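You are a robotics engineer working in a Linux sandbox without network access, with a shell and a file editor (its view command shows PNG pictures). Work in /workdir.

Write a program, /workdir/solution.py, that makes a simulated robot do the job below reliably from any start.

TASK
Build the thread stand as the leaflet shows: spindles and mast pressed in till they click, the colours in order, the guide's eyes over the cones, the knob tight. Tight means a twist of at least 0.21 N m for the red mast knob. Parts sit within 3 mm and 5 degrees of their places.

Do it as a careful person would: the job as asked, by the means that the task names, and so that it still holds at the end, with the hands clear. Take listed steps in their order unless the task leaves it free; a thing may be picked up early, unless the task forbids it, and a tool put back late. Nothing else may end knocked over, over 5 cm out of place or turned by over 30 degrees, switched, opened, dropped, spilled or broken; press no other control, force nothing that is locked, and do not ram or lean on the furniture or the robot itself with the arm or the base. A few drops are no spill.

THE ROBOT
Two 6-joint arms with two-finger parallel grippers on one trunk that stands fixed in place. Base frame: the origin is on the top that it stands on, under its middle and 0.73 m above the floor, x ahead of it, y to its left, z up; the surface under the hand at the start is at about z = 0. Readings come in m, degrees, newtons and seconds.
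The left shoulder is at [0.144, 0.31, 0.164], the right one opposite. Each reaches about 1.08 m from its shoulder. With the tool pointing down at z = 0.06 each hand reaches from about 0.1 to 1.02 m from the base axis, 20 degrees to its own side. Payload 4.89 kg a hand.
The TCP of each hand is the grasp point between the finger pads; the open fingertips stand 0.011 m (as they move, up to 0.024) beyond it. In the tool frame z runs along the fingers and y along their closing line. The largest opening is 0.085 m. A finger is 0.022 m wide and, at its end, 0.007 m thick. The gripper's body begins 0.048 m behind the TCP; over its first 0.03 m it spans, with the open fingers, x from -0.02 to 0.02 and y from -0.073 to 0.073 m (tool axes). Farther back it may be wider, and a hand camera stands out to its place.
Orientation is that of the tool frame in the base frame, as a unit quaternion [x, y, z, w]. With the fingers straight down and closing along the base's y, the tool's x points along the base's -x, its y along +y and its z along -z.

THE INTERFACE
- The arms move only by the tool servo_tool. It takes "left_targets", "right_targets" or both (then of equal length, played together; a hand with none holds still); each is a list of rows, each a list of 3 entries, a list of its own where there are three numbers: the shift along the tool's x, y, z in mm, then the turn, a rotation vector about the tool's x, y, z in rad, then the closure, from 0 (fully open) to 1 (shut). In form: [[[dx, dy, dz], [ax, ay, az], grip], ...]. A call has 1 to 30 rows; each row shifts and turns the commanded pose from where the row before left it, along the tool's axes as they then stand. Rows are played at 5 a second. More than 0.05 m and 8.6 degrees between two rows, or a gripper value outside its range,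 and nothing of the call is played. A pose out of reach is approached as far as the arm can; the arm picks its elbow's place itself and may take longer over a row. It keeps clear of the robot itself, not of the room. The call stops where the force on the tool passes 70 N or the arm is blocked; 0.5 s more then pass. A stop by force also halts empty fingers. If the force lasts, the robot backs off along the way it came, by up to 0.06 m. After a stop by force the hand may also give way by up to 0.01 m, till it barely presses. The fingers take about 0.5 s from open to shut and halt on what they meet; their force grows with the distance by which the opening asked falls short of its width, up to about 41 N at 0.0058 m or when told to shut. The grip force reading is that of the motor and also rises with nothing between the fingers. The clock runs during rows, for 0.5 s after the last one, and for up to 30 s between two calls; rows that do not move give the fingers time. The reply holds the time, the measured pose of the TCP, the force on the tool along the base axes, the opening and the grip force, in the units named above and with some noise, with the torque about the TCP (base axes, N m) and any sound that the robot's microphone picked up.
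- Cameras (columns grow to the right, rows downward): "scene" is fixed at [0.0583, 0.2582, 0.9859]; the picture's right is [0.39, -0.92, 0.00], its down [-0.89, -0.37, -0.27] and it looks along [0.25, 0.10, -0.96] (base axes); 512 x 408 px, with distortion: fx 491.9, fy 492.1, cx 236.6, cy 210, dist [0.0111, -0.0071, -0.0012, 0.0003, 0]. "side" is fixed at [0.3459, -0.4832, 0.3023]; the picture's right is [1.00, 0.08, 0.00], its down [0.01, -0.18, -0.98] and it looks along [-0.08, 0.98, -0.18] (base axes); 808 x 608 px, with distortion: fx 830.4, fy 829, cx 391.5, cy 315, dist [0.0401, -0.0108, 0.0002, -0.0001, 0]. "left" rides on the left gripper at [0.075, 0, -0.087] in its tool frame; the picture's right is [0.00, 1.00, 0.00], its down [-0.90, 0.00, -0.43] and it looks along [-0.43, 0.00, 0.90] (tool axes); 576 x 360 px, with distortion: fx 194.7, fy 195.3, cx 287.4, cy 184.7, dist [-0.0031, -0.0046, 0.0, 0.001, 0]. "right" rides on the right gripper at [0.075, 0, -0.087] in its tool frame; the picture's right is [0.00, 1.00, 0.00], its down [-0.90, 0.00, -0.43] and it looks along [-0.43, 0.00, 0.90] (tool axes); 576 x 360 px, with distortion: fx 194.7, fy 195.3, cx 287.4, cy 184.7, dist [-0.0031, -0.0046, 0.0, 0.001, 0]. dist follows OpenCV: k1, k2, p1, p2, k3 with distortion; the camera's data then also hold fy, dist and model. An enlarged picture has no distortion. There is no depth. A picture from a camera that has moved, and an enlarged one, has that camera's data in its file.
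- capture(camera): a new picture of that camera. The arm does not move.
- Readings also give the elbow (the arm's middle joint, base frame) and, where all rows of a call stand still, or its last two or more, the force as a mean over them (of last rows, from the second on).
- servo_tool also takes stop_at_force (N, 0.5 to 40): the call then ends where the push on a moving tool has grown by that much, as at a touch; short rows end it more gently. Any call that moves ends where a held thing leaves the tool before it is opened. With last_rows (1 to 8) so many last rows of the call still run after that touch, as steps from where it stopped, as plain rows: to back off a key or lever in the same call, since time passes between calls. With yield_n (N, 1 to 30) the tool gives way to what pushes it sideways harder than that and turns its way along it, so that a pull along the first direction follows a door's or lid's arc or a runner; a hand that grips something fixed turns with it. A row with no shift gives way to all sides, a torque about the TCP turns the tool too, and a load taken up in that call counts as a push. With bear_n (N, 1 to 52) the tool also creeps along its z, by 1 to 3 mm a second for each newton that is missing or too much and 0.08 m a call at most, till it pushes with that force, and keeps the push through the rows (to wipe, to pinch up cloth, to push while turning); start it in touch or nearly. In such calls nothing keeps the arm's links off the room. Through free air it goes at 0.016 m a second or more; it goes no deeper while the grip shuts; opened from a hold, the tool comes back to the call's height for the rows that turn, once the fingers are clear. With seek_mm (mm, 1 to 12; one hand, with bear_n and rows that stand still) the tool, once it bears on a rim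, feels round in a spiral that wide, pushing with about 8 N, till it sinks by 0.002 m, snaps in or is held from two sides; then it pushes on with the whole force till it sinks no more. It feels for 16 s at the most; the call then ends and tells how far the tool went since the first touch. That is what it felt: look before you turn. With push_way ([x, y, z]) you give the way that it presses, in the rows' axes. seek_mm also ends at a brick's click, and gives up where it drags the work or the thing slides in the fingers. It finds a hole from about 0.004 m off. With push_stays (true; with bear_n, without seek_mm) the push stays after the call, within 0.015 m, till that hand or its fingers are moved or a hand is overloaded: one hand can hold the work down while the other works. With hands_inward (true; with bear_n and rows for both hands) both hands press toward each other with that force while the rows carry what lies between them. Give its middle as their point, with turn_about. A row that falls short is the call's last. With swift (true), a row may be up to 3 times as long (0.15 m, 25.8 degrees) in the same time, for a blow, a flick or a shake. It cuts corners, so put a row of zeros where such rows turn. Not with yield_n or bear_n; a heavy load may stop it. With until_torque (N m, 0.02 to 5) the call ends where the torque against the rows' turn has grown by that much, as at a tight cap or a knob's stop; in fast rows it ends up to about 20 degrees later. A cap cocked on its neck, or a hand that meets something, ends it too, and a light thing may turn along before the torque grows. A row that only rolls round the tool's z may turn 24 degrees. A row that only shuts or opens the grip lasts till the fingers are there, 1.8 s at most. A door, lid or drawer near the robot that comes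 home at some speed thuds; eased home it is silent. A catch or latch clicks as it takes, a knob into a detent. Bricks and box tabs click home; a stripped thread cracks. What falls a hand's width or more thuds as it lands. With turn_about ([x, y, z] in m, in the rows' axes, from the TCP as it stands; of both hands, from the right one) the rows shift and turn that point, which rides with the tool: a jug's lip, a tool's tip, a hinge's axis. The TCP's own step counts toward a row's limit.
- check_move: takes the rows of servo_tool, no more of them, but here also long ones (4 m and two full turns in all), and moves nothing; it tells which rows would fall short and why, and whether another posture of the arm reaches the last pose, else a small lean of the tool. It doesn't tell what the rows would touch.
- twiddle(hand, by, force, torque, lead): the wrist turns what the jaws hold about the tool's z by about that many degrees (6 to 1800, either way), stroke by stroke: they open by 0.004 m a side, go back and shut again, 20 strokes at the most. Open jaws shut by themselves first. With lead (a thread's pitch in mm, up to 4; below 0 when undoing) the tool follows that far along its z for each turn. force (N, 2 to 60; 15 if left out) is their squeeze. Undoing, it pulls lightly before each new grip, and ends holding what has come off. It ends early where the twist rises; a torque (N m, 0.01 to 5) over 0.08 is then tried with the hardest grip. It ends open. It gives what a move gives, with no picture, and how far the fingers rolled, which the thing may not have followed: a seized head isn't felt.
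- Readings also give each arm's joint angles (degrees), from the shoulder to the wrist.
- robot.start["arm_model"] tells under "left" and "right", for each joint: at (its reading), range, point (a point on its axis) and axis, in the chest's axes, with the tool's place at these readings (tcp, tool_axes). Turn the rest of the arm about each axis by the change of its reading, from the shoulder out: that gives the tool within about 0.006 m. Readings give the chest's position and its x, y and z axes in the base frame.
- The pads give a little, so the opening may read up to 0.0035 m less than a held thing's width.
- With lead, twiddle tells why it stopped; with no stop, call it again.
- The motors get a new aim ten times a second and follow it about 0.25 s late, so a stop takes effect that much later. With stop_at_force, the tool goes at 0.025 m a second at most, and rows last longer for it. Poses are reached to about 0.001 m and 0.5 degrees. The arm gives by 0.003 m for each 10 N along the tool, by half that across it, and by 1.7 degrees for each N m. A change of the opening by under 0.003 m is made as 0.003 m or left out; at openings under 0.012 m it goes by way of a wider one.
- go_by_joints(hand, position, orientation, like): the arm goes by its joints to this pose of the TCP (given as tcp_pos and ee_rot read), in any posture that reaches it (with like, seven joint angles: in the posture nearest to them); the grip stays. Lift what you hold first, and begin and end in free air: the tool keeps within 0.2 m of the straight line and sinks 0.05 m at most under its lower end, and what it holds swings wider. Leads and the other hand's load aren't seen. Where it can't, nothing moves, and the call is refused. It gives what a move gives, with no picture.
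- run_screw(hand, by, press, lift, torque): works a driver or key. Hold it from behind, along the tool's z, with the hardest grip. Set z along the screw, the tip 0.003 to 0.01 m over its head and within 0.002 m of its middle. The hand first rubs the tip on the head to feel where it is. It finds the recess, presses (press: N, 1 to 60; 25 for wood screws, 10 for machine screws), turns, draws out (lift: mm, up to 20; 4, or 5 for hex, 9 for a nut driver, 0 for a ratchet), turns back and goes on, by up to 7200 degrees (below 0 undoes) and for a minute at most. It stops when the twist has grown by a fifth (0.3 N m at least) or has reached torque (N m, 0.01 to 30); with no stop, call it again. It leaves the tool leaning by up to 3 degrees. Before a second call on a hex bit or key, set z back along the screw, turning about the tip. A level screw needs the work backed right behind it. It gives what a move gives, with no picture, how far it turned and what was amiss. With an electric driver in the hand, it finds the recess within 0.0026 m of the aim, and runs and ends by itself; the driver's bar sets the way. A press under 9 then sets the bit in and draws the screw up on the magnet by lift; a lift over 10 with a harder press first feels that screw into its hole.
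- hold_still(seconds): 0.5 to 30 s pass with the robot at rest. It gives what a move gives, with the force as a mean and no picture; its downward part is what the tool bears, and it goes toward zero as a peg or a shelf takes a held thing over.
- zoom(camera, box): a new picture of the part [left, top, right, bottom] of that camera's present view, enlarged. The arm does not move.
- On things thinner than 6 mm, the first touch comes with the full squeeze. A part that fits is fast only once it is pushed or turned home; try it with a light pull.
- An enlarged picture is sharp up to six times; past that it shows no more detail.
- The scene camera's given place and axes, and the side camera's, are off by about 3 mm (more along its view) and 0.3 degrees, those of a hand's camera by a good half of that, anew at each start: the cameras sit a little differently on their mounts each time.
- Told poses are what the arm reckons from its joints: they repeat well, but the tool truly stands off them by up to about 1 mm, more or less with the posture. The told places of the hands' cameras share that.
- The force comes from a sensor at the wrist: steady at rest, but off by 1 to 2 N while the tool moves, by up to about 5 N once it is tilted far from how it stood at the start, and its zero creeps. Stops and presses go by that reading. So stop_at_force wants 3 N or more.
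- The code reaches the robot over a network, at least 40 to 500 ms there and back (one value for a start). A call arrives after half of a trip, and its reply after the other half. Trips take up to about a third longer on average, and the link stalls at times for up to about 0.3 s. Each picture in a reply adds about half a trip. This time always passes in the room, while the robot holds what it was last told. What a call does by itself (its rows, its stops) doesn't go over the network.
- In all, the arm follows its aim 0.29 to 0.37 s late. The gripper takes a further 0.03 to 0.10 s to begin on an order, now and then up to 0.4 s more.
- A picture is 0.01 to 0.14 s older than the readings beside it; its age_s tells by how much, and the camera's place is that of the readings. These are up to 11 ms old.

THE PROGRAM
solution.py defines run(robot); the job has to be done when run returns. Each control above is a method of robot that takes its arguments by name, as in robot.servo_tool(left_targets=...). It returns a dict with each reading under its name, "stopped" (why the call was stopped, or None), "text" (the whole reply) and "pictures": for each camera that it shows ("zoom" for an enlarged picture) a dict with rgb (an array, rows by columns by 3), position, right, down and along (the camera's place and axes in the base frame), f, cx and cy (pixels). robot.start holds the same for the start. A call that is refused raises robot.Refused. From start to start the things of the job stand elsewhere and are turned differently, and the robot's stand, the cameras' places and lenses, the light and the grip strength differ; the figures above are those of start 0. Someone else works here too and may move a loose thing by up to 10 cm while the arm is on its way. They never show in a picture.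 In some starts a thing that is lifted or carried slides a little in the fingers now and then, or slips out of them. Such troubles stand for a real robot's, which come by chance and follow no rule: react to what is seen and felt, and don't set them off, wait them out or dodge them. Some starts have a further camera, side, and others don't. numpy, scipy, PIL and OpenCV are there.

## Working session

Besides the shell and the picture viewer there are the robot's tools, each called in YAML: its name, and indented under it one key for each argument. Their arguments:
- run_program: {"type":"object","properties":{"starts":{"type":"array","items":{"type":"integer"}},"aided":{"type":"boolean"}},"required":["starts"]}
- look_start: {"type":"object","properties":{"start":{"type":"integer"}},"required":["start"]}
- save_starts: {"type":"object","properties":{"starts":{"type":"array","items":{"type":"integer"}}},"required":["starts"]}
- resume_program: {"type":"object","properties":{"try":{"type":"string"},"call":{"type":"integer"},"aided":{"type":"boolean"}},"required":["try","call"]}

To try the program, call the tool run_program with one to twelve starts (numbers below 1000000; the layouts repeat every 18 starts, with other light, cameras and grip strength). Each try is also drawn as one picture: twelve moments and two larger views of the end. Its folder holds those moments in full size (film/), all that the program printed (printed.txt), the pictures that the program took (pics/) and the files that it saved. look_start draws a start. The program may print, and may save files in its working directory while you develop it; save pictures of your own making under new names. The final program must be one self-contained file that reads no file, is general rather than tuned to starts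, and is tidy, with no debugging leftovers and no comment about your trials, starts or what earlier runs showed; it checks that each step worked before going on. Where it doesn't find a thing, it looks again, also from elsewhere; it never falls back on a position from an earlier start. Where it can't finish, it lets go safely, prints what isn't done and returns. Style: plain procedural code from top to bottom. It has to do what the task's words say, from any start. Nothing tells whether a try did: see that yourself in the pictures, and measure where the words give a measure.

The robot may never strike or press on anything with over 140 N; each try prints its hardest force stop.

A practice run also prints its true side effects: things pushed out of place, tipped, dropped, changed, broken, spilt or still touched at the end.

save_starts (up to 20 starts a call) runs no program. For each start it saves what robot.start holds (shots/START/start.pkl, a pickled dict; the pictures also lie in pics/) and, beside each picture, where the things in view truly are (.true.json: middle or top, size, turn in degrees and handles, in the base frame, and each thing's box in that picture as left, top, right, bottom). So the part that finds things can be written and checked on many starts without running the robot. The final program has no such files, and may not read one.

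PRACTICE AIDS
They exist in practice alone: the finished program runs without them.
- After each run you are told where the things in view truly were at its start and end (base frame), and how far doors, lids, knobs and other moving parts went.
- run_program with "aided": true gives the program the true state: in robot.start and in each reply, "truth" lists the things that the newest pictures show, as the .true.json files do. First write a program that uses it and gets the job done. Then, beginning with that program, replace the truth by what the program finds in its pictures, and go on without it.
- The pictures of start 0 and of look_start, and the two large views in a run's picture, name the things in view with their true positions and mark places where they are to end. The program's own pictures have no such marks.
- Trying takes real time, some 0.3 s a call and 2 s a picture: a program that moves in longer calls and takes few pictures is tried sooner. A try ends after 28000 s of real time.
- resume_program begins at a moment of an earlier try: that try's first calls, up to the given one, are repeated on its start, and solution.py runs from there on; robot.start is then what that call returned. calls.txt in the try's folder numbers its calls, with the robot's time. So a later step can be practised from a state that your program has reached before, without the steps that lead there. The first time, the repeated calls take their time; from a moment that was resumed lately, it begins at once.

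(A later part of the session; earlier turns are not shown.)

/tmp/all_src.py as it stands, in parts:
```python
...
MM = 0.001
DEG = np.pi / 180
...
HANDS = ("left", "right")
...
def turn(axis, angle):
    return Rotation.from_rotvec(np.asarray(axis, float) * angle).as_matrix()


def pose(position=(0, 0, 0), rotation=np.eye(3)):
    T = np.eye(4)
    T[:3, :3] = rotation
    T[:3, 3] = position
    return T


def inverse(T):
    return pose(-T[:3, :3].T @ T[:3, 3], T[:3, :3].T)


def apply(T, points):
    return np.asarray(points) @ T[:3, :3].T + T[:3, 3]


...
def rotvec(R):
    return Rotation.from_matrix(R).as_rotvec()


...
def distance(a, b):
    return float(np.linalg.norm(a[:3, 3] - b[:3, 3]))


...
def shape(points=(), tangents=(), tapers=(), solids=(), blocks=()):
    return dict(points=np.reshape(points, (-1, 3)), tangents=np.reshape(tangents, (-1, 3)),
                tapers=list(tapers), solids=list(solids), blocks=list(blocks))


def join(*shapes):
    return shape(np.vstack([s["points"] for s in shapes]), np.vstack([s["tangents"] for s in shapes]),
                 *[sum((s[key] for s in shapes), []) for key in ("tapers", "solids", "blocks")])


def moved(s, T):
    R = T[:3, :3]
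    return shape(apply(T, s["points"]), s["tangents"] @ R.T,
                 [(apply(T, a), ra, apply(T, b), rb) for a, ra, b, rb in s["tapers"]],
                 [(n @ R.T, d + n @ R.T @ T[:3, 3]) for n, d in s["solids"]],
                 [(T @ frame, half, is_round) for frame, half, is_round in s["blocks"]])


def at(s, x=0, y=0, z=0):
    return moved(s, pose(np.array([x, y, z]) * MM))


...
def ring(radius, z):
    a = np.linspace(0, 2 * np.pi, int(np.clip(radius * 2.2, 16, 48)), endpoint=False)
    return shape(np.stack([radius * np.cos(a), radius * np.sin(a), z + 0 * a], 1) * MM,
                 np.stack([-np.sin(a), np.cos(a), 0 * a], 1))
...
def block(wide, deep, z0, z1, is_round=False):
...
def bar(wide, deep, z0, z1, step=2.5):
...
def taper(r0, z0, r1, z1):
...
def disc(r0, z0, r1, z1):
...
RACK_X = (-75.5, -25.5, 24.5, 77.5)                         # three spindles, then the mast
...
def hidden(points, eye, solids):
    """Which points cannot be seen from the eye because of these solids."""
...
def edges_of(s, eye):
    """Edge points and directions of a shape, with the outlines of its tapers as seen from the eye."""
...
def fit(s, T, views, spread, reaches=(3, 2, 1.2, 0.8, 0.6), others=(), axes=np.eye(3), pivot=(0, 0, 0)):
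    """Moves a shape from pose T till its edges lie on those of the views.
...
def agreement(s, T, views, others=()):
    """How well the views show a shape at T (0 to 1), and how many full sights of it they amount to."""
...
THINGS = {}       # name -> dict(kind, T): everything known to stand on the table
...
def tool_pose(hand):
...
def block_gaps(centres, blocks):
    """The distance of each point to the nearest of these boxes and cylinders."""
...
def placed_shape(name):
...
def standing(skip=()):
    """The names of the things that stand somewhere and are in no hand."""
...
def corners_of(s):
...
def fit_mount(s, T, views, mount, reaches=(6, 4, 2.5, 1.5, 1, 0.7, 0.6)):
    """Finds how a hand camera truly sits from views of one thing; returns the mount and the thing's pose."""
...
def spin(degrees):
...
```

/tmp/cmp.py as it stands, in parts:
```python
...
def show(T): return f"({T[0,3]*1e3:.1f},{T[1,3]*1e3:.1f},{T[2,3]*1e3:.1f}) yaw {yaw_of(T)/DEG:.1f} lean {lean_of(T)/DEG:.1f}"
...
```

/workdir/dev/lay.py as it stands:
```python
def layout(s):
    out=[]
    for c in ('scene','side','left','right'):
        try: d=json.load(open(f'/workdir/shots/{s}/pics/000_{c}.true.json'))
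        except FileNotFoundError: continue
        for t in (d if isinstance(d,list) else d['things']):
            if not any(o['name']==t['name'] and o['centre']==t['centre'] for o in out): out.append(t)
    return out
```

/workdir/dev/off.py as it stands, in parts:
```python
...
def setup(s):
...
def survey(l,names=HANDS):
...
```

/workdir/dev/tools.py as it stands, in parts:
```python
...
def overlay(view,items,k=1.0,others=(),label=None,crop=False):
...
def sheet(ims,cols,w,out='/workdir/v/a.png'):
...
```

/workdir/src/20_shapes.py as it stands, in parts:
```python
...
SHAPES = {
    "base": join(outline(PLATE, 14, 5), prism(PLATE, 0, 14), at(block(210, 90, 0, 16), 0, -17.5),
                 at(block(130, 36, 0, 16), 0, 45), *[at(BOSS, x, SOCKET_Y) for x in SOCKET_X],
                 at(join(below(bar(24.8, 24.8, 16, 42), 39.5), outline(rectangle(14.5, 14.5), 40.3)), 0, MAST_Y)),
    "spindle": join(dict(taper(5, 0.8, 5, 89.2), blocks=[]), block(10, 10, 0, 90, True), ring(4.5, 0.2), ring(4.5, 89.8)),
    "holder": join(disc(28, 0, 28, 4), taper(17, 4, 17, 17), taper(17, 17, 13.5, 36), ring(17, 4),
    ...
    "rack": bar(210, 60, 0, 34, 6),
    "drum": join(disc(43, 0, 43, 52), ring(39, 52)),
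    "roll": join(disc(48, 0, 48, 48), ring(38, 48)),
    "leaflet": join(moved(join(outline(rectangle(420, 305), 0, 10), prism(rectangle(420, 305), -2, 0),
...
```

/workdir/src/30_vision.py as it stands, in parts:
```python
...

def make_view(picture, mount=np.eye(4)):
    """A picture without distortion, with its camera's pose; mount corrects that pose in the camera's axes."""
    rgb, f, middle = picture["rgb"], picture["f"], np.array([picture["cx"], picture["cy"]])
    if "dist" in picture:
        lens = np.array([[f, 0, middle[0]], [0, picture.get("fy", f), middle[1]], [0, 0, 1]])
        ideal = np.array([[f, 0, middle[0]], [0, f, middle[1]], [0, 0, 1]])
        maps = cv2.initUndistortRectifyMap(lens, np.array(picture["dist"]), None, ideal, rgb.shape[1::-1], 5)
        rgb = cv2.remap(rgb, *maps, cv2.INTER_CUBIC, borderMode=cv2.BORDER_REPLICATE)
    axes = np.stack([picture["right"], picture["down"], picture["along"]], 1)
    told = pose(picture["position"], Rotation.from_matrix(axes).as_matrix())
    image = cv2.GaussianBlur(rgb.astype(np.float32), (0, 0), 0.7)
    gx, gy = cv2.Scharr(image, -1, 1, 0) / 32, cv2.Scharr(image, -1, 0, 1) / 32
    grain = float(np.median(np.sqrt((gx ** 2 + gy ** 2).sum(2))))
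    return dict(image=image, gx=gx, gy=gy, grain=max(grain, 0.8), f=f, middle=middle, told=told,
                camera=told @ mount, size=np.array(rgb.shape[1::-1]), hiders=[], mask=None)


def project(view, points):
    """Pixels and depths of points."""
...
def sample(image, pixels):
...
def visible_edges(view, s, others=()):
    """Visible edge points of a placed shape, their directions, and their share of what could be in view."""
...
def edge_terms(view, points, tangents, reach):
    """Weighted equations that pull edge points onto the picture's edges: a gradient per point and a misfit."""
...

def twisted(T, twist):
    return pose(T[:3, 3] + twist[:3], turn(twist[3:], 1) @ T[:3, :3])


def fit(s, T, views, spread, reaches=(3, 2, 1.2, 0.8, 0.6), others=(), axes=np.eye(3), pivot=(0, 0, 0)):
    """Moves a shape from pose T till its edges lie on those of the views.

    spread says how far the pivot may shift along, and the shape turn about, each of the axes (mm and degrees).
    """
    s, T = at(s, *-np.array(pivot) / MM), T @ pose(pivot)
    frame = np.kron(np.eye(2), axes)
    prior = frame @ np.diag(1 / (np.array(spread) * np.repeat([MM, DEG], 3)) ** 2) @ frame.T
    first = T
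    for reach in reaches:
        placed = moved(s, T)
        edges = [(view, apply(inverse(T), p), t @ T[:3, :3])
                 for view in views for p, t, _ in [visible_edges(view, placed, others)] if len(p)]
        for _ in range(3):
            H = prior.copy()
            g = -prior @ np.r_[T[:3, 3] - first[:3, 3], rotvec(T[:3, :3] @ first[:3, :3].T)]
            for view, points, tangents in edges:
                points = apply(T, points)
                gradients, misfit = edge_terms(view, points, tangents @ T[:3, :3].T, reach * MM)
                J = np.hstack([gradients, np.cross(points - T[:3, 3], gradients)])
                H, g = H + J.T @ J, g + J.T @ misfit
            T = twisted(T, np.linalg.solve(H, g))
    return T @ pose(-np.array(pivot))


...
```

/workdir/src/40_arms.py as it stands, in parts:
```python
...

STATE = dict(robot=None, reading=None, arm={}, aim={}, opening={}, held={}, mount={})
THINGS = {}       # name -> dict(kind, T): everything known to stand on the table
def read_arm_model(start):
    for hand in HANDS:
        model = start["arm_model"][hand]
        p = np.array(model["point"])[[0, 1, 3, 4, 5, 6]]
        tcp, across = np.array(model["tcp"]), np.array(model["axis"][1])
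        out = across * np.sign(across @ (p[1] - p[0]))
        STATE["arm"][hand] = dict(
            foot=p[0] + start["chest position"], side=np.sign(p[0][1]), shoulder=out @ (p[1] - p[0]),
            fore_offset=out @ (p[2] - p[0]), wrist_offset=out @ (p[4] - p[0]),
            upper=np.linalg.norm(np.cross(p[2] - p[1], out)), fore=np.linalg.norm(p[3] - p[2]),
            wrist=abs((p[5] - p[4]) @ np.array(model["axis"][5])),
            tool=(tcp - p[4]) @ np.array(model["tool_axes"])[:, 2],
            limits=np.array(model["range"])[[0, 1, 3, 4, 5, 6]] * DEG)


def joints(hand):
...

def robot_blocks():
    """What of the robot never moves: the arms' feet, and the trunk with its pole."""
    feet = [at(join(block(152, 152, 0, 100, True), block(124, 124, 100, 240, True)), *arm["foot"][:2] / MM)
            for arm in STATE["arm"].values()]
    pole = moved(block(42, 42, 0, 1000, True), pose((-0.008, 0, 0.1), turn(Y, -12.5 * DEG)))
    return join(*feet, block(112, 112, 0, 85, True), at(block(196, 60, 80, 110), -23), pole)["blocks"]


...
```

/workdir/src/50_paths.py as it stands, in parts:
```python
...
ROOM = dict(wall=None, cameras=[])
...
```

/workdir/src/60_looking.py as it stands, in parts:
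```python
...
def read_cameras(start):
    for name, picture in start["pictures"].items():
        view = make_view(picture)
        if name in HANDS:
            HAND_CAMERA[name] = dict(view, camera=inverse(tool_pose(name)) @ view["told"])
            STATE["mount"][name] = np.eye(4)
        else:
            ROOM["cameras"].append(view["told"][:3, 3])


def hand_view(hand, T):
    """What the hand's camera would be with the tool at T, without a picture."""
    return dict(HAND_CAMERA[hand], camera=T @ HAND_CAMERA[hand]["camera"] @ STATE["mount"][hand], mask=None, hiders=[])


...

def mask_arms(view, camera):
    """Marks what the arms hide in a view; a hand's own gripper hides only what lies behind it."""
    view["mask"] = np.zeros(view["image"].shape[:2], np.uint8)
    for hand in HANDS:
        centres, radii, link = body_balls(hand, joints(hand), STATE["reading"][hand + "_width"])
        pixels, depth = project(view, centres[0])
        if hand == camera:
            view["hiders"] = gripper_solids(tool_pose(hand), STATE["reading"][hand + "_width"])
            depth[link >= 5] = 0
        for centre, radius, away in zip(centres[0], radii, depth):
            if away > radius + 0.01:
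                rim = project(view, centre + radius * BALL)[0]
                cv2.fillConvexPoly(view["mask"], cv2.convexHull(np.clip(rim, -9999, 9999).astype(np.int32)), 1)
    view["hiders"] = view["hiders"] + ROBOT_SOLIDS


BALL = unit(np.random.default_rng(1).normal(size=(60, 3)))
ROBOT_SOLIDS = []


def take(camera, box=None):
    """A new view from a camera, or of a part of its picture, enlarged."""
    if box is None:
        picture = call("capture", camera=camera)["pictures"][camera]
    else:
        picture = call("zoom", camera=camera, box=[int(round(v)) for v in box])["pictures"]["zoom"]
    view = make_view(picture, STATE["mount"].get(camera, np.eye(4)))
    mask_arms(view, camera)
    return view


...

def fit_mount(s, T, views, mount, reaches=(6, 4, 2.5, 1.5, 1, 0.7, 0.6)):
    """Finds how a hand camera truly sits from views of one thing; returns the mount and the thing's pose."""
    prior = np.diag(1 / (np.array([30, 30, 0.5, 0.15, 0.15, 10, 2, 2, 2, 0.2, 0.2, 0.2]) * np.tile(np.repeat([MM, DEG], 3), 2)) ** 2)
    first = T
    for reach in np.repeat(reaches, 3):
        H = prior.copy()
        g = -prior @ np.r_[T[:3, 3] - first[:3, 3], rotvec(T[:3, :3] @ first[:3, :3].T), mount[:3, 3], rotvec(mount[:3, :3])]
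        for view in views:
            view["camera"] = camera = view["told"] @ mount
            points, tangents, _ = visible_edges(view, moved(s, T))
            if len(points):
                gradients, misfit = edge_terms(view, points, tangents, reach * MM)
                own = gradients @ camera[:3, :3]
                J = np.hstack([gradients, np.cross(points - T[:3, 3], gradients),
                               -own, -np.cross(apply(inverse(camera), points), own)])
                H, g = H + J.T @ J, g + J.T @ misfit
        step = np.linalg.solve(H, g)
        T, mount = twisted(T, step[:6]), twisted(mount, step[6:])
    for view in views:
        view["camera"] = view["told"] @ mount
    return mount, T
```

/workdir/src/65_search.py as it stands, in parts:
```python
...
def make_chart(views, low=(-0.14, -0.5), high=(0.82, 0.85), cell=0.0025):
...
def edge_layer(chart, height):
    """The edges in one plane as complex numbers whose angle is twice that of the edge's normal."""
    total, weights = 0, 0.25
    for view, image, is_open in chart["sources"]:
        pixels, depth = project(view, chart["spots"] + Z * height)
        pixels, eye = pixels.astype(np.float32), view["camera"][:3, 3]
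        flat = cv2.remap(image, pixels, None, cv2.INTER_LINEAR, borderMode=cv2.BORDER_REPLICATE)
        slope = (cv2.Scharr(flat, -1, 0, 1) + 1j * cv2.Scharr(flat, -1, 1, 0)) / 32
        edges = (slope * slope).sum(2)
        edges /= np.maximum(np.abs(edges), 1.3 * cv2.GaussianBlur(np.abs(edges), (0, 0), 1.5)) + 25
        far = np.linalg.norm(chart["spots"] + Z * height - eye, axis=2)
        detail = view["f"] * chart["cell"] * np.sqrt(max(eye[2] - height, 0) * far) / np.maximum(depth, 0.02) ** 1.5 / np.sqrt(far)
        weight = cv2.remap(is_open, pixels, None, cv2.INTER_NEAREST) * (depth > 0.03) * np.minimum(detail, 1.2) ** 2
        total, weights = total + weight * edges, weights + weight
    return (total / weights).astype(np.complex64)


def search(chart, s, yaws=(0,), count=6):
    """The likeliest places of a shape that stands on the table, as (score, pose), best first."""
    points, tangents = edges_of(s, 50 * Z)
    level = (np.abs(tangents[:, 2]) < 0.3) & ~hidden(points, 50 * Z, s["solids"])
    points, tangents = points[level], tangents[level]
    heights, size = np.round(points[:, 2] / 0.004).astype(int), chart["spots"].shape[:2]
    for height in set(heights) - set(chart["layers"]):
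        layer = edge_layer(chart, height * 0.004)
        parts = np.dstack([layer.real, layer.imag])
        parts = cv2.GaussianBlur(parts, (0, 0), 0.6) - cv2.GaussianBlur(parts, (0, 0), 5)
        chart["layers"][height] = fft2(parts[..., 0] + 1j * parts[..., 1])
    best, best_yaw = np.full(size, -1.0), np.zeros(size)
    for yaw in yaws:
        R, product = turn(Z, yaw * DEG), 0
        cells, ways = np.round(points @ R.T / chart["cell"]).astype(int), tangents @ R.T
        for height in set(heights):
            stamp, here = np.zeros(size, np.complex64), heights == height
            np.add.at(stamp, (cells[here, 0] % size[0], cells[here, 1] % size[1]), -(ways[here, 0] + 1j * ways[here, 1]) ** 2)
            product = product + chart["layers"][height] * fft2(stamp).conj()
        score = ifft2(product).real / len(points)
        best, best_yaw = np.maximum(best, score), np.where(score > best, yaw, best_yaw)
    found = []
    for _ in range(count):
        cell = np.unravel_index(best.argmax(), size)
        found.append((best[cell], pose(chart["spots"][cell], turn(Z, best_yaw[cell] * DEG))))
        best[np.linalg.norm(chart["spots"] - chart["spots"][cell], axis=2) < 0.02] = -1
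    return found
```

```bash
cd /workdir && python3 - <<'E'
s=open('src/20_shapes.py').read()
s=s.replace('join(disc(43, 0, 43, 52), ring(39, 52))','join(disc(43, 0, 43, 3), taper(36, 3, 36, 52), ring(33, 52), ring(11.5, 52))').replace('ring(38, 48)','ring(37, 48)')
open('src/20_shapes.py','w').write(s)
s=open('src/65_search.py').read()
s=s.replace('''    level = (np.abs(tangents[:, 2]) < 0.3) & ~hidden(points, 50 * Z, s["solids"])
    points, tangents = points[level], tangents[level]
''','''    shares = np.mean([~hidden(points, turn(Z, a) @ (Z + 0.5 * X), s["solids"]) for a in np.arange(6) * np.pi / 3], 0)
    level = (np.abs(tangents[:, 2]) < 0.3) & (shares > 0.2)
    points, tangents, shares = points[level], tangents[level], shares[level] ** 2
''')
s=s.replace('''        cells, ways = np.round(points @ R.T / chart["cell"]).astype(int), tangents @ R.T
''','''        cells = np.round(points @ R.T / chart["cell"]).astype(int)[:, :2] % size
        values = -shares * (tangents @ R.T @ [1, 1j, 0]) ** 2 / shares.sum()
''')
s=s.replace('''np.add.at(stamp, (cells[here, 0] % size[0], cells[here, 1] % size[1]), -(ways[here, 0] + 1j * ways[here, 1]) ** 2)''','''np.add.at(stamp, tuple(cells[here].T), values[here])''')
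s=s.replace("ifft2(product).real / len(points)","ifft2(product).real")
s=s.replace('''        far = np.linalg.norm(chart["spots"] + Z * height - eye, axis=2)
        detail = view["f"] * chart["cell"] * np.sqrt(max(eye[2] - height, 0) * far) / np.maximum(depth, 0.02) ** 1.5 / np.sqrt(far)
        weight = cv2.remap(is_open, pixels, None, cv2.INTER_NEAREST) * (depth > 0.03) * np.minimum(detail, 1.2) ** 2
''','''        detail = (view["f"] * chart["cell"]) ** 2 * max(view["camera"][2, 3] - height, 0) / np.maximum(depth, 0.02) ** 3
        weight = cv2.remap(is_open, pixels, None, cv2.INTER_NEAREST) * (depth > 0.03) * np.minimum(detail, 1.5)
''').replace('''        pixels, eye = pixels.astype(np.float32), view["camera"][:3, 3]
''','''        pixels = pixels.astype(np.float32)
''')
open('src/65_search.py','w').write(s)
E
cat > dev/d1.py <<'E'
exec(open('/workdir/dev/off.py').read())
YA=dict(base=range(0,360,5),rack=range(0,180,3),guide=range(0,360,6),leaflet=range(-100,-79,2))
FLAT=(8,8,.01,.01,.01,5)
for l in map(int,sys.argv[1:]):
    setup(l); t0=time.time(); V=survey(l); ch=make_chart(V); out=[]
    T=search(ch,SHAPES['base'],YA['base'],1)[0][1]; T=fit(SHAPES['base'],T,V,FLAT,(6,4,3))
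    for h in HANDS: m,_=fit_mount(SHAPES['base'],T,[v for v in V if v['name']==h],np.eye(4))
    ch=make_chart(V)
    for k in ('base','rack','guide','holder','cone','knob','drum','roll'):
        tru=[t['T'] for t in THINGS.values() if t['kind']==k]; f=search(ch,SHAPES[k],YA.get(k,(0,)),len(tru)+1+2*(k=='knob')); o=[]
        for sc,T in f:
            T=fit(SHAPES[k],T,V,FLAT,(4,2.5,1.5)); a,n=agreement(SHAPES[k],T,V)
            o.append(f"{sc*100:.0f}/{a*100:.0f}{'*' if min(distance(T,U) for U in tru)<.005 else ''}")
        out.append(k[:2]+' '+' '.join(o))
    print(l,'|'.join(out),f'{time.time()-t0:.0f}s',flush=True)
E
python3 dev/d1.py 0 1 2 3 4 5 6 7 8 > /tmp/a.txt & python3 dev/d1.py 9 10 11 12 13 14 15 16 17 >/tmp/b.txt; wait; cat /tmp/a.txt /tmp/b.txt
```

```text
0 ba 38/84* 16/44|ra 37/87* 26/73|gu 33/84* 19/60|ho 49/90* 48/89* 39/94* 20/29|co 43/81* 42/85* 41/88* 20/20|kn 38/90* 36/61 33/88 26/55|dr 44/86* 15/33|ro 41/83* 15/49 6s
1 ba 42/87* 19/51|ra 34/92* 25/66|gu 35/83* 20/59|ho 47/85* 37/84* 32/70* 16/31|co 41/77* 36/79* 36/71* 20/35|kn 41/74* 35/59 35/92 26/45|dr 51/84* 22/45|ro 43/81* 13/32 7s
2 ba 41/90* 18/51|ra 41/89* 29/70|gu 32/88* 20/68|ho 49/89* 45/85* 40/83* 18/36|co 41/87* 40/81* 35/79* 16/29|kn 45/83* 36/83 32/61 25/40|dr 46/86* 14/40|ro 40/76* 20/48 7s
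3 ba 40/89* 18/48|ra 36/91* 29/47|gu 35/87* 21/62|ho 51/85* 50/89* 44/83* 27/33|co 43/87* 41/86* 34/83* 22/23|kn 36/67 33/73* 33/93 28/55|dr 47/83* 15/31|ro 43/89* 16/43 6s
4 ba 39/84* 15/47|ra 37/87* 25/69|gu 35/85* 23/64|ho 40/73* 39/83* 33/79* 16/32|co 39/66* 37/73* 30/64* 16/14|kn 37/66 35/89 33/75* 26/41|dr 45/73* 17/36|ro 41/76* 20/47 7s
5 ba 34/87* 16/45|ra 39/87* 27/68|gu 39/85* 22/62|ho 49/86* 43/82* 37/83* 16/25|co 43/82* 39/82* 38/85* 18/21|kn 40/78* 36/77 33/53 26/44|dr 45/83* 20/38|ro 41/78* 19/44 7s
6 ba 31/87* 17/49|ra 40/84* 27/60|gu 33/85* 21/66|ho 47/91* 43/91* 39/87* 19/29|co 43/91* 37/80* 34/82* 17/22|kn 47/88* 34/60 33/92 28/45|dr 44/81* 17/55|ro 41/89* 13/45 6s
7 ba 34/68* 15/31|ra 32/73* 24/48|gu 30/73* 19/51|ho 46/73* 41/74* 37/70* 19/32|co 42/86* 35/80* 30/74* 23/33|kn 47/83* 38/94 31/59 24/51|dr 44/75* 15/45|ro 42/84* 13/39 7s
8 ba 25/62* 16/37|ra 27/52 27/52|gu 21/68* 15/44|ho 45/82* 38/66* 32/54* 19/36|co 41/78* 35/71* 26/70* 22/23|kn 32/49* 32/90 27/57 27/47|dr 46/77* 14/45|ro 39/88* 15/42 7s
9 ba 32/65* 13/38|ra 33/73* 26/60|gu 27/56* 16/45|ho 38/57* 35/66 20/47* 18/20|co 31/55* 28/51* 25/66* 17/26|kn 31/46 26/50 25/85* 23/52|dr 43/66* 14/33|ro 25/46* 14/39 6s
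10 ba 35/86* 14/46|ra 35/88* 22/59|gu 34/89* 22/62|ho 47/84* 40/83* 39/86* 22/23|co 40/85* 38/84* 32/83* 18/12|kn 46/84* 36/68 30/88 24/61|dr 44/85* 15/46|ro 41/81* 18/50 7s
11 ba 41/91* 17/46|ra 35/94* 27/39|gu 27/84* 18/69|ho 49/91* 43/87* 39/90* 18/29|co 42/87* 40/83* 40/86* 23/37|kn 48/92* 36/63 35/91 24/63|dr 48/84* 16/51|ro 45/86* 16/46 6s
12 ba 41/93* 16/52|ra 38/89* 31/62|gu 30/86* 19/69|ho 52/87* 38/84* 37/82* 19/32|co 45/88* 41/88* 38/88* 19/36|kn 42/81* 35/94 35/60 24/55|dr 48/83* 13/21|ro 40/84* 15/39 7s
13 ba 33/79* 15/41|ra 37/81* 29/65|gu 28/85* 17/59|ho 47/86* 45/78* 44/82* 20/22|co 41/82* 38/81* 35/68* 18/20|kn 44/81* 35/88 34/62 27/48|dr 45/82* 17/41|ro 38/80* 18/51 7s
14 ba 32/72* 16/47|ra 33/66* 24/50|gu 19/71 14/40|ho 41/64* 40/60* 37/71* 21/35|co 38/81* 32/64* 32/52* 21/17|kn 47/89* 35/86 30/48 29/49|dr 39/75* 19/34|ro 30/65* 15/32 7s
15 ba 28/89* 17/47|ra 33/88* 24/51|gu 38/87* 23/60|ho 49/87* 48/89* 39/82* 19/15|co 40/87* 38/88* 38/82* 18/22|kn 47/85* 39/62 32/84 24/44|dr 49/87* 14/34|ro 42/78* 15/39 7s
16 ba 31/69* 12/29|ra 31/68* 22/47|gu 24/65* 14/54|ho 42/73* 40/63* 28/77* 20/40|co 37/81* 32/80 31/73* 19/41|kn 34/94 31/51 24/49 24/52|dr 46/71* 15/40|ro 34/62* 14/43 7s
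17 ba 40/87* 16/31|ra 35/88* 31/64|gu 34/83* 23/65|ho 52/87* 38/78* 35/74* 19/30|co 43/80* 39/76* 38/85* 22/24|kn 37/93 36/84* 36/61 32/52|dr 49/76* 13/21|ro 39/84* 17/42 7s
```

```bash
cd /workdir
python3 - <<'E'
s=open('src/30_vision.py').read()
s=s.replace('''def make_view(picture, mount=np.eye(4)):
    """A picture without distortion, with its camera's pose; mount corrects that pose in the camera's axes."""''','''MOUNTS = {}       # camera -> correction of its told pose, in its own axes


def make_view(name, picture):
    """A picture without distortion, with its camera's pose."""''')
s=s.replace('''    return dict(image=image, gx=gx, gy=gy, grain=max(grain, 0.8), f=f, middle=middle, told=told,
                camera=told @ mount, size=np.array(rgb.shape[1::-1]), hiders=[], mask=None)''','''    return dict(name=name, image=image, gx=gx, gy=gy, grain=max(grain, 0.8), f=f, middle=middle, told=told,
                camera=told @ MOUNTS.setdefault(name, np.eye(4)), size=np.array(rgb.shape[1::-1]), hiders=[], mask=None)''')
s=s.replace('''def twisted(T, twist):
    return pose(T[:3, 3] + twist[:3], turn(twist[3:], 1) @ T[:3, :3])
''','''def twisted(T, twist):
    return pose(T[:3, 3] + twist[:3], turn(twist[3:], 1) @ T[:3, :3])


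def twist_between(A, B):
    return np.r_[B[:3, 3] - A[:3, 3], rotvec(B[:3, :3] @ A[:3, :3].T)]


def stiffness(spread):
    return np.diag(1 / (np.reshape(spread, (-1, 6)) * np.repeat([MM, DEG], 3)).ravel() ** 2)
''')
s=s.replace("frame @ np.diag(1 / (np.array(spread) * np.repeat([MM, DEG], 3)) ** 2) @ frame.T","frame @ stiffness(spread) @ frame.T")
s=s.replace('''            H = prior.copy()
            g = -prior @ np.r_[T[:3, 3] - first[:3, 3], rotvec(T[:3, :3] @ first[:3, :3].T)]
''','''            H, g = prior, -prior @ twist_between(first, T)
''')
s+='''

def calibrate(shapes, poses, views, trust, reaches):
    """Finds how the cameras truly sit, together with the poses of shapes on the table that their views show."""
    cameras = sorted({view["name"] for view in views})
    first = poses = list(poses) + [MOUNTS[name] for name in cameras]
    prior = stiffness([[30, 30, 0.5, 0.15, 0.15, 10]] * len(shapes) + [
        trust * (1 if name in HANDS else 2) * np.repeat([2, 0.2], 3) for name in cameras])
    for reach in reaches:
        placed = [moved(s, T) for s, T in zip(shapes, poses)]
        edges = [(i, view, apply(inverse(poses[i]), p), t @ poses[i][:3, :3]) for i in range(len(shapes)) for view in views
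                 for p, t, _ in [visible_edges(view, placed[i], sum((o["solids"] for o in placed if o is not placed[i]), []))]
                 if len(p)]
        for _ in range(3):
            H, g = prior.copy(), -prior @ np.concatenate([twist_between(A, B) for A, B in zip(first, poses)])
            for i, view, points, tangents in edges:
                points, j = apply(poses[i], points), len(shapes) + cameras.index(view["name"])
                gradients, misfit = edge_terms(view, points, tangents @ poses[i][:3, :3].T, reach * MM)
                own = gradients @ view["camera"][:3, :3]
                J = np.hstack([gradients, np.cross(points - poses[i][:3, 3], gradients),
                               -own, -np.cross(apply(inverse(view["camera"]), points), own)])
                columns = np.r_[6 * i:6 * i + 6, 6 * j:6 * j + 6]
                H[np.ix_(columns, columns)] += J.T @ J
                g[columns] += J.T @ misfit
            poses = [twisted(T, step) for T, step in zip(poses, np.linalg.solve(H, g).reshape(-1, 6))]
            MOUNTS.update(zip(cameras, poses[len(shapes):]))
            for view in views:
                view["camera"] = view["told"] @ MOUNTS[view["name"]]
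    return poses[:len(shapes)]


def redness(s, T, views):
    """How much red outweighs green on a shape, from -1 to 1."""
    colours = [np.ones((1, 3))]
    for view in views:
        points = visible_edges(view, moved(s, T))[0]
        if len(points):
            pixels = project(view, points)[0]
            colours.append(sample(view["image"], (pixels + pixels.mean(0))[:, None] / 2)[:, 0])
    colours = np.vstack(colours) + 4
    return float(np.median((colours[:, 0] - colours[:, 1]) / (colours[:, 0] + colours[:, 1])))
'''
open('src/30_vision.py','w').write(s)
s=open('src/60_looking.py').read()
s=s[:s.index('\n\ndef fit_mount')]
s=s.replace('make_view(picture)','make_view(name, picture)').replace('''            STATE["mount"][name] = np.eye(4)
''','').replace('STATE["mount"][hand]','MOUNTS[hand]').replace('make_view(picture, STATE["mount"].get(camera, np.eye(4)))','make_view(camera, picture)')
s=s.replace('''    view["hiders"] = view["hiders"] + ROBOT_SOLIDS
''','').replace('ROBOT_SOLIDS = []\n','').replace('def mask_arms(view, camera):','def mask_arms(view):').replace('if hand == camera:','if hand == view["name"]:').replace('mask_arms(view, camera)','mask_arms(view)')
open('src/60_looking.py','w').write(s)
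s=open('src/40_arms.py').read()
s=s.replace("arm={}, aim={}, opening={}, held={}, mount={})","arm={}, opening={}, held={})")
s=s.replace('''def robot_blocks():
    """What of the robot never moves: the arms' feet, and the trunk with its pole."""
    feet = [at(join(block(152, 152, 0, 100, True), block(124, 124, 100, 240, True)), *arm["foot"][:2] / MM)
            for arm in STATE["arm"].values()]
    pole = moved(block(42, 42, 0, 1000, True), pose((-0.008, 0, 0.1), turn(Y, -12.5 * DEG)))
    return join(*feet, block(112, 112, 0, 85, True), at(block(196, 60, 80, 110), -23), pole)["blocks"]
''','''def fixed_body():
    """What of the robot never moves: the arms' feet, and the trunk with its pole."""
    feet = [at(join(taper(76, 0, 76, 100), taper(62, 100, 62, 240)), *arm["foot"][:2] / MM)
            for arm in STATE["arm"].values()]
    pole = moved(taper(21, 0, 21, 1000), pose((-0.008, 0, 0.1), turn(Y, -12.5 * DEG)))
    return join(*feet, taper(56, 0, 56, 85), at(bar(196, 60, 80, 110), -23), pole)
''')
s=s.replace('''            limits=np.array(model["range"])[[0, 1, 3, 4, 5, 6]] * DEG)
''','''            limits=np.array(model["range"])[[0, 1, 3, 4, 5, 6]] * DEG)
    SHAPES["robot"] = fixed_body()
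''')
open('src/40_arms.py','w').write(s)
s=open('src/50_paths.py').read()
s=s.replace("robot_blocks()",'SHAPES["robot"]["blocks"]')
open('src/50_paths.py','w').write(s)
E
cat > dev/d4.py <<'E'
exec(open('/workdir/dev/off.py').read())
for l in range(18):
    setup(l); MOUNTS.clear(); V=survey(l,('left','right','scene')); o=[]
    for vs in (V[:3],V[1:3],V):
        ch=make_chart(vs,(0,.44),(.6,.9)); r=-edge_layer(ch,0).real.mean(0); r=r-cv2.GaussianBlur(r[None],(0,0),6)[0]; y=ch['spots'][0,:,1]
        i=r.argmax(); far=np.abs(y-y[i])>.015; j=np.where(far,r,-1).argmax()
        o.append(f'{(y[i]-ROOM["wall"])*1e3:.0f}:{r[i]:.2f} ({(y[j]-ROOM["wall"])*1e3:.0f}:{r[j]:.2f})')
    print(l,[v['name'] for v in V[:3]][0],round(ROOM['wall'],2),' | '.join(o))
E
python3 dev/d4.py
```

```text
0 scene 0.7 -5:0.21 (-210:0.10) | -5:0.23 (-210:0.16) | -2:0.36 (-210:0.19)
1 scene 0.55 -12:0.19 (5:0.12) | 0:0.20 (-73:0.04) | 0:0.27 (-55:0.05)
2 scene 0.6 -8:0.25 (-130:0.07) | -15:0.32 (0:0.09) | -5:0.31 (-130:0.06)
3 scene 0.7 -17:0.18 (0:0.11) | -17:0.23 (0:0.10) | -5:0.28 (-108:0.07)
4 scene 0.6 -8:0.26 (-120:0.06) | -15:0.29 (0:0.17) | -5:0.29 (-113:0.04)
5 scene 0.6 -15:0.22 (0:0.10) | -15:0.26 (0:0.06) | 0:0.31 (-15:0.13)
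6 scene 0.6 -5:0.24 (-153:0.04) | -18:0.21 (-2:0.11) | -5:0.36 (-143:0.04)
7 scene 0.6 -15:0.16 (0:0.08) | -15:0.17 (0:0.07) | 0:0.29 (-15:0.09)
8 scene 0.7 -2:0.20 (-162:0.08) | -2:0.20 (-252:0.08) | 0:0.31 (-242:0.08)
9 scene 0.55 -15:0.23 (2:0.13) | -15:0.28 (2:0.11) | -2:0.26 (-108:0.06)
10 scene 0.6 -2:0.28 (-158:0.13) | -2:0.20 (-158:0.14) | -2:0.35 (-158:0.11)
11 scene 0.6 0:0.24 (-15:0.09) | -2:0.20 (-158:0.07) | 0:0.35 (-15:0.05)
12 scene 0.6 -5:0.23 (-120:0.04) | -5:0.21 (-120:0.04) | 0:0.27 (-138:0.04)
13 scene 0.6 -8:0.37 (-70:0.05) | -10:0.24 (-73:0.06) | -8:0.31 (-120:0.05)
14 scene 0.75 -15:0.34 (2:0.17) | -5:0.33 (-165:0.17) | -5:0.43 (-145:0.11)
15 scene 0.55 2:0.18 (-15:0.14) | -15:0.19 (2:0.16) | 0:0.26 (-108:0.10)
16 scene 0.55 -12:0.16 (7:0.08) | -5:0.16 (-108:0.09) | -2:0.19 (-108:0.07)
17 scene 0.6 -5:0.23 (-150:0.05) | -15:0.20 (2:0.11) | -5:0.32 (-148:0.05)
```

```bash
cd /workdir && cat > src/66_finding.py <<'E'


# ---------------------------------------------------------------- finding the things

CONES = ("pink cone", "cream cone", "teal cone")          # in the order of the sockets
SPINDLES = ("spindle 1", "spindle 2", "spindle 3")
HOLDERS = ("holder 1", "holder 2", "holder 3")
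BYSTANDERS = ("drum", "roll", "leaflet 1", "leaflet 2")
ON_TABLE = ("base", *BYSTANDERS, "rack", "guide", *CONES, *HOLDERS, "knob")
REDNESS = {"knob": (0.36, 1), "pink cone": (0.15, 0.7), "cream cone": (-0.1, 0.15), "teal cone": (-1, -0.1)}
YAWS = {"base": range(0, 360, 5), "rack": range(0, 180, 3), "guide": range(0, 360, 6), "leaflet": range(-104, -75, 2)}
LEVEL = (8, 8, 0.01, 0.01, 0.01, 5)


def kind_of(name):
    return next(word for word in name.split() if word in SHAPES)


def put(name, T, on=None):
    """Notes where a thing is; what sits on it goes along."""
    old = THINGS.get(name)
    THINGS[name] = dict(kind=kind_of(name), T=T, on=on)
    for child, thing in list(THINGS.items()):
        if old and thing["on"] == name:
            put(child, T @ inverse(old["T"]) @ thing["T"], name)


def family(name):
    return [name] + [child for child, thing in THINGS.items() if thing["on"] == name]


def solids_around(*skip):
    """What may hide a thing: the other things, what the hands hold, and the robot's fixed body."""
    shapes = [placed_shape(name) for name in standing(skip)] + [SHAPES["robot"]]
    shapes += [moved(SHAPES[kind_of(load["name"])], tool_pose(hand) @ load["grip"])
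               for hand, load in STATE["held"].items() if load["name"] not in skip]
    return [solid for s in shapes for solid in s["solids"]]


def has_place(name, T):
    """Whether a thing could be at T without reaching into another."""
    s = moved(SHAPES[kind_of(name)], T)
    points = np.vstack([corners_of(s)] + [frame[:3, 3] for frame, _, _ in s["blocks"]])
    blocks = [b for o in standing(family(name)) for b in placed_shape(o)["blocks"]] + SHAPES["robot"]["blocks"]
    return block_gaps(points, blocks).min() > -0.006 and points[:, 1].max() < ROOM["wall"] + 0.015


def candidates(name, chart, rest=np.eye(4), yaws=None):
    """Places where the chart shows the thing, as (certainty, pose), best first."""
    kind, views = kind_of(name), chart["views"]
    s, (low, high), found = SHAPES[kind], REDNESS.get(name, (-1, 1)), []
    for score, T in search(chart, moved(s, rest), yaws or YAWS.get(kind, (0,))):
        if score > 0.13 and has_place(name, T @ rest):
            around = solids_around(*family(name))
            if kind == "leaflet":
                T = fit(s, T, views, (40, 40, 0.01, 0.01, 0.01, 3), (30, 20, 12, 6))
            T = fit(moved(s, rest), T, views, LEVEL, (4, 2.5, 1.5), around) @ rest
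            if low < redness(s, T, views) < high and has_place(name, T):
                found.append((score * agreement(s, T, views, around)[0], T))
    return sorted(found, key=lambda f: -f[0])


def find_wall(views):
    """The wall's foot is the strongest long line on the robot's left."""
    chart = make_chart(views, (0, 0.44), (0.6, 0.95))
    lines = -edge_layer(chart, 0).real.mean(0)
    ROOM["wall"] = float(chart["spots"][0, (lines - cv2.GaussianBlur(lines[None], (0, 0), 6)[0]).argmax(), 1])


def find_things(views, least):
    """Notes each thing not yet known that the views show with at least this certainty."""
    chart = make_chart(views)
    for name in ON_TABLE:
        found = [] if name in THINGS else candidates(name, chart)
        if found and found[0][0] > least * (0.5 if name in BYSTANDERS else 1):
            put(name, found[0][1])
            LOGF.append((name, round(found[0][0], 2), [round(f[0], 2) for f in found[1:2]]))
LOGF = []


def fill_rack(views):
    """Tells at which end of the rack the mast stands; the spindles stand in the other holes."""
    ends = [THINGS["rack"]["T"] @ spin(yaw) for yaw in (0, 180)]
    seats = [pose(np.array([x, 0, 10]) * MM) for x in RACK_X]
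    upper = join(bar(14, 14, 110, 200, 4), bar(10, 10, 200, 216))
    scores = [agreement(upper, fit(upper, T @ seats[3], views, (2, 2, 0.01, 0.01, 0.01, 0.01), (3, 2)), views)[0] for T in ends]
    put("rack", ends[np.argmax(scores)])
    for name, seat in zip((*SPINDLES, "mast"), seats):
        put(name, THINGS["rack"]["T"] @ seat, "rack")
    return scores
E
python3 - <<'E'
s=open('src/65_search.py').read()
s=s.replace('''    points, tangents = edges_of(s, 50 * Z)
    shares''','''    points, tangents = edges_of(s, 50 * Z)
    apart = max(0.02, 0.6 * np.linalg.norm(points[:, :2], axis=1).max())
    shares''').replace('axis=2) < 0.02] = -1','axis=2) < apart] = -1')
open('src/65_search.py','w').write(s)
E
cat > dev/d5.py <<'E'
exec(open('/workdir/dev/off.py').read())
for l in map(int,sys.argv[1:]):
    setup(l); TR={k:dict(t) for k,t in THINGS.items()}; wall=ROOM['wall']; THINGS.clear(); MOUNTS.update({c:np.eye(4) for c in MOUNTS}); t0=time.time()
    V=survey(l,('left','right','scene')); H=[v for v in V if v['name'] in HANDS]
    find_wall(V); find_things(H,.12); n1=len(THINGS)
    names=[n for n in THINGS if 'leaflet' not in n]
    calibrate([SHAPES[kind_of(n)] for n in names],[THINGS[n]['T'] for n in names],V,1,(7,5,3.5,2.5,1.5))
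    THINGS.clear(); LOGF.clear(); find_things(V,.12); find_wall(V); sc=fill_rack(H); o=[]
    for n,c,nx in LOGF:
        k=kind_of(n); e=min(distance(THINGS[n]['T'],t['T']) for t in TR.values() if t['kind']==k)
        o.append(f"{n[:2]}{c*100:.0f}"+(f"/{nx[0]*100:.0f}" if nx and k not in('holder','leaflet') else '')+(f"!{e*1e3:.0f}" if e>.003 else ''))
    print(l,n1,' '.join(o),'MISSING' ,[n for n in ON_TABLE if n not in THINGS],'mast',np.round(sc,2),f"{distance(THINGS['mast']['T'],TR['mast']['T'])*1e3:.0f} wall {(ROOM['wall']-wall)*1e3:.0f}",f'{time.time()-t0:.0f}s',flush=True)
E
export OMP_NUM_THREADS=1 OPENBLAS_NUM_THREADS=1; python3 dev/d5.py 0 1 2 3 4 5 6 7 8 > /tmp/a.txt 2>&1 & python3 dev/d5.py 9 10 11 12 13 14 15 16 17 >/tmp/b.txt 2>&1; wait; cat /tmp/a.txt /tmp/b.txt
```

```text
0 14 ba31 dr28 ro26 le28!10 le20!32 ra25/10 gu28/6 pi31 cr21/4 te29 ho38 ho35 ho24 kn31 MISSING [] mast [0.71 0.15] 1 wall -3 18s
1 12 ba33 dr33/8 ro26 le29 le8!107 ra26/10 gu26 pi23 cr26 te19 ho33 ho24 ho22 kn31 MISSING [] mast [0.22 0.63] 1 wall -2 17s
2 14 ba37/5 dr41/4 ro32 le25 le22!33 ra38/11 gu29/6 pi37 cr34 te29 ho43 ho40 ho35 kn43 MISSING [] mast [0.18 0.78] 1 wall -5 18s
3 14 ba37/6 dr41/6 ro37 le27!33 le25!46 ra35/13 gu31/6 pi36/5 cr39/4 te28 ho45 ho44 ho39 kn26 MISSING [] mast [0.17 0.63] 1 wall -5 18s
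4 13 ba37 dr39/6 ro32 le33 le20!34 ra37/11 gu32/6 pi31 cr35/5 te26 ho44 ho37 ho33 MISSING ['knob'] mast [0.78 0.27] 1 wall -5 17s
5 13 ba30 dr40/6 ro33 le29!7 le28!33 ra34/13 gu31/14 pi34/5 cr33/6 te32 ho44 ho36 ho34 kn36 MISSING [] mast [0.17 0.6 ] 2 wall -2 17s
6 14 ba29 dr39/7 ro36 le31 le18!37 ra40/13 gu29 pi39/5 cr36/2 te30 ho42 ho40 ho37 kn42 MISSING [] mast [0.73 0.12] 1 wall -2 17s
7 13 ba38/7 dr44/7 ro37 le28!40 le14!104 ra36/14 gu33/15 pi34 cr38/4 te33 ho46 ho42 ho40 kn44 MISSING [] mast [0.11 0.69] 1 wall -5 19s
8 10 ba35/5 dr43/6 ro36/6 le47!17 ra23/8 gu34/6 pi37 cr39/7 te28 ho44 ho40 ho33 kn41 MISSING ['leaflet 2'] mast [0.32 0.77] 1 wall -3 17s
9 11 ba35 dr39 ro32 le31 le9!66 ra29/11 gu31/5 pi37 cr34/9 te28 ho39 ho37 ho28 kn20 MISSING [] mast [0.72 0.2 ] 1 wall -5 16s
10 14 ba30 dr39 ro35 le38 le14!43 ra30/11 gu30/13 pi34 cr30 te35 ho42 ho41 ho35 kn39 MISSING [] mast [0.11 0.62] 1 wall -2 18s
11 12 ba38/5 dr41/7 ro38 le32 le14!42 ra32/10 gu23/8 pi35 cr34/5 te34 ho45 ho40 ho38 kn46 MISSING [] mast [0.18 0.63] 1 wall -2 16s
12 14 ba39 dr41 ro35 le29 le12!52 ra32/13 gu25 pi37/6 cr40 te32 ho45 ho38 ho32 kn36 MISSING [] mast [0.09 0.78] 1 wall -2 17s
13 12 ba30 dr40/6 ro35 le25!34 le14!52 ra33/14 gu24/10 pi33 cr35/4 te29 ho43 ho43 ho41 kn39 MISSING [] mast [0.14 0.64] 1 wall -5 17s
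14 14 ba33 dr41/6 ro35 le30!17 le27!33 ra29/13 gu22/6 pi37 cr29/4 te31 ho45 ho41 ho35 kn47 MISSING [] mast [0.71 0.18] 1 wall -5 17s
15 14 ba30 dr45/3 ro33 le38 le11!31 ra34/9 gu33/14 pi34/4 cr35/4 te32 ho45 ho44 ho34 kn42 MISSING [] mast [0.76 0.28] 1 wall -2 18s
16 13 ba37 dr45/7 ro38 le27 le18!15 ra33/12 gu29 pi35 cr34/4 te31 ho47 ho43 ho33 kn35 MISSING [] mast [0.31 0.75] 1 wall -2 16s
17 14 ba37/5 dr40 ro35 le34!63 le11!60 ra35/13 gu30/8 pi35 cr36/5 te31 ho45 ho35 ho32 kn33 MISSING [] mast [0.11 0.62] 1 wall -5 18s
```

```bash
cd /workdir && python3 - <<'E'
s=open('src/66_finding.py').read()
s=s.replace('''        if score > 0.13 and has_place(name, T @ rest):
            around = solids_around(*family(name))
            if kind == "leaflet":
                T = fit(s, T, views, (40, 40, 0.01, 0.01, 0.01, 3), (30, 20, 12, 6))
            T =''','''        if score > 0.13 and kind == "leaflet":
            T = slid_to_fit(s, fit(s, T, views, (0.01, 8, 0.01, 0.01, 0.01, 2), (5, 3), axes=T[:3, :3]), views)
        if score > 0.13 and has_place(name, T @ rest):
            around = solids_around(*family(name))
            T =''')
s=s.replace('''def candidates(''','''def slid_to_fit(s, T, views):
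    """Slides a wide shape along its x till its ends are in place."""
    ends = np.abs(s["tangents"][:, 0]) < 0.5
    ends = shape(s["points"][ends], s["tangents"][ends])
    return max((T @ pose(X * x) for x in np.arange(-0.12, 0.12, 0.003)), key=lambda A: agreement(ends, A, views)[0])


def candidates(''')
s=s.replace('''    for score, T in search(chart, moved(s, rest), yaws or YAWS.get(kind, (0,))):''','''    for score, T in search(chart, moved(s, rest), yaws or YAWS.get(kind, (0,)), 4 if kind in YAWS else 8):''')
open('src/66_finding.py','w').write(s)
E
cat > dev/d6.py <<'E'
exec(open('/workdir/dev/off.py').read())
ims=[]
for l in map(int,sys.argv[1:]):
    setup(l); TR={k:dict(t) for k,t in THINGS.items()}; THINGS.clear(); MOUNTS.update({c:np.eye(4) for c in MOUNTS}); t0=time.time()
    V=survey(l,('left','right','scene')); H=[v for v in V if v['name'] in HANDS]
    find_wall(V); LOGF.clear(); find_things(H,.12); print(l,[(n[:2],float(c)) for n,c,_ in LOGF])
    names=[n for n in THINGS if 'leaflet' not in n]
    calibrate([SHAPES[kind_of(n)] for n in names],[THINGS[n]['T'] for n in names],V,1,(7,5,3.5,2.5,1.5))
    THINGS.clear(); LOGF.clear(); find_things(V,.12); print([(n[:2],float(c)) for n,c,_ in LOGF],[np.round(twist_between(np.eye(4),m)/np.repeat([MM,DEG],3),1).tolist() for m in MOUNTS.values()])
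    if 'knob' not in THINGS: print([(round(float(sc),2),show(T),round(redness(SHAPES['knob'],T,V),2)) for sc,T in search(make_chart(V),SHAPES['knob'],(0,),8)])
    ims+=[overlay(v,[(SHAPES[t['kind']],t['T']) for t in THINGS.values()],1.5) for v in (V[3],V[6],V[8])]
sheet(ims,3,600)
E
python3 dev/d6.py 0 4 7 8 
```

```text
0 [('ba', 0.17), ('dr', 0.33), ('ro', 0.3), ('le', 0.25), ('le', 0.23), ('ra', 0.19), ('gu', 0.19), ('pi', 0.31), ('cr', 0.34), ('te', 0.34), ('ho', 0.39), ('ho', 0.35), ('ho', 0.26), ('kn', 0.21)]
[('ba', 0.31), ('dr', 0.28), ('ro', 0.26), ('le', 0.28), ('le', 0.18), ('ra', 0.25), ('gu', 0.28), ('pi', 0.31), ('cr', 0.21), ('te', 0.29), ('ho', 0.38), ('ho', 0.35), ('ho', 0.24), ('kn', 0.31)] [[-1.8, -3.0, 12.0, -0.2, 0.1, -0.1], [0.5, -0.4, 2.7, -0.0, -0.0, 0.3], [2.8, 2.3, -0.4, -0.0, -0.1, 0.1], [0.0, 0.0, 0.0, 0.0, 0.0, 0.0]]
4 [('ba', 0.21), ('dr', 0.29), ('ro', 0.29), ('le', 0.27), ('le', 0.17), ('ra', 0.2), ('gu', 0.21), ('pi', 0.25), ('cr', 0.26), ('te', 0.2), ('ho', 0.27), ('ho', 0.26), ('ho', 0.23)]
[('ba', 0.37), ('dr', 0.39), ('ro', 0.32), ('le', 0.33), ('le', 0.2), ('ra', 0.37), ('gu', 0.32), ('pi', 0.31), ('cr', 0.35), ('te', 0.26), ('ho', 0.44), ('ho', 0.37), ('ho', 0.33)] [[2.9, -0.9, -3.8, 0.0, -0.1, -0.1], [-0.5, -0.9, 0.9, 0.0, 0.0, -0.1], [0.9, -0.7, 0.9, -0.2, 0.2, -0.4], [0.0, 0.0, 0.0, 0.0, 0.0, 0.0]]
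[(0.37, '(470.0,230.0,0.0) yaw 0.0 lean 0.0', -0.01), (0.36, '(202.5,292.5,0.0) yaw 0.0 lean 0.0', 0.31), (0.36, '(455.0,-402.5,0.0) yaw 0.0 lean 0.0', -0.02), (0.25, '(532.5,90.0,0.0) yaw 0.0 lean 0.0', -0.04), (0.24, '(455.0,-325.0,0.0) yaw 0.0 lean 0.0', 0.12), (0.23, '(455.0,-255.0,0.0) yaw 0.0 lean 0.0', -0.01), (0.2, '(285.0,257.5,0.0) yaw 0.0 lean 0.0', 0.01), (0.2, '(285.0,190.0,0.0) yaw 0.0 lean 0.0', 0.01)]
7 [('ba', 0.16), ('dr', 0.31), ('ro', 0.31), ('le', 0.17), ('le', 0.15), ('gu', 0.17), ('pi', 0.22), ('cr', 0.31), ('te', 0.26), ('ho', 0.27), ('ho', 0.25), ('ho', 0.22), ('kn', 0.16)]
[('ba', 0.38), ('dr', 0.44), ('ro', 0.37), ('le', 0.28), ('le', 0.23), ('ra', 0.36), ('gu', 0.33), ('pi', 0.34), ('cr', 0.38), ('te', 0.33), ('ho', 0.46), ('ho', 0.42), ('ho', 0.4), ('kn', 0.44)] [[-0.2, -0.0, 1.4, -0.2, 0.2, -0.2], [-0.4, -0.6, 1.7, -0.1, -0.1, 0.1], [3.5, 1.0, 2.6, -0.2, -0.0, 0.0], [0.0, 0.0, 0.0, 0.0, 0.0, 0.0]]
8 [('dr', 0.25), ('ro', 0.25), ('le', 0.18), ('ra', 0.14), ('pi', 0.19), ('cr', 0.24), ('te', 0.14), ('ho', 0.18), ('ho', 0.15), ('kn', 0.14)]
[('ba', 0.35), ('dr', 0.43), ('ro', 0.36), ('le', 0.47), ('ra', 0.23), ('gu', 0.34), ('pi', 0.37), ('cr', 0.39), ('te', 0.28), ('ho', 0.44), ('ho', 0.4), ('ho', 0.33), ('kn', 0.41)] [[0.3, -1.0, -3.0, 0.2, 0.1, 0.4], [0.9, 0.7, 2.0, -0.0, 0.1, -0.2], [2.0, 4.1, 2.1, -0.2, 0.0, 0.1], [0.0, 0.0, 0.0, 0.0, 0.0, 0.0]]
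```

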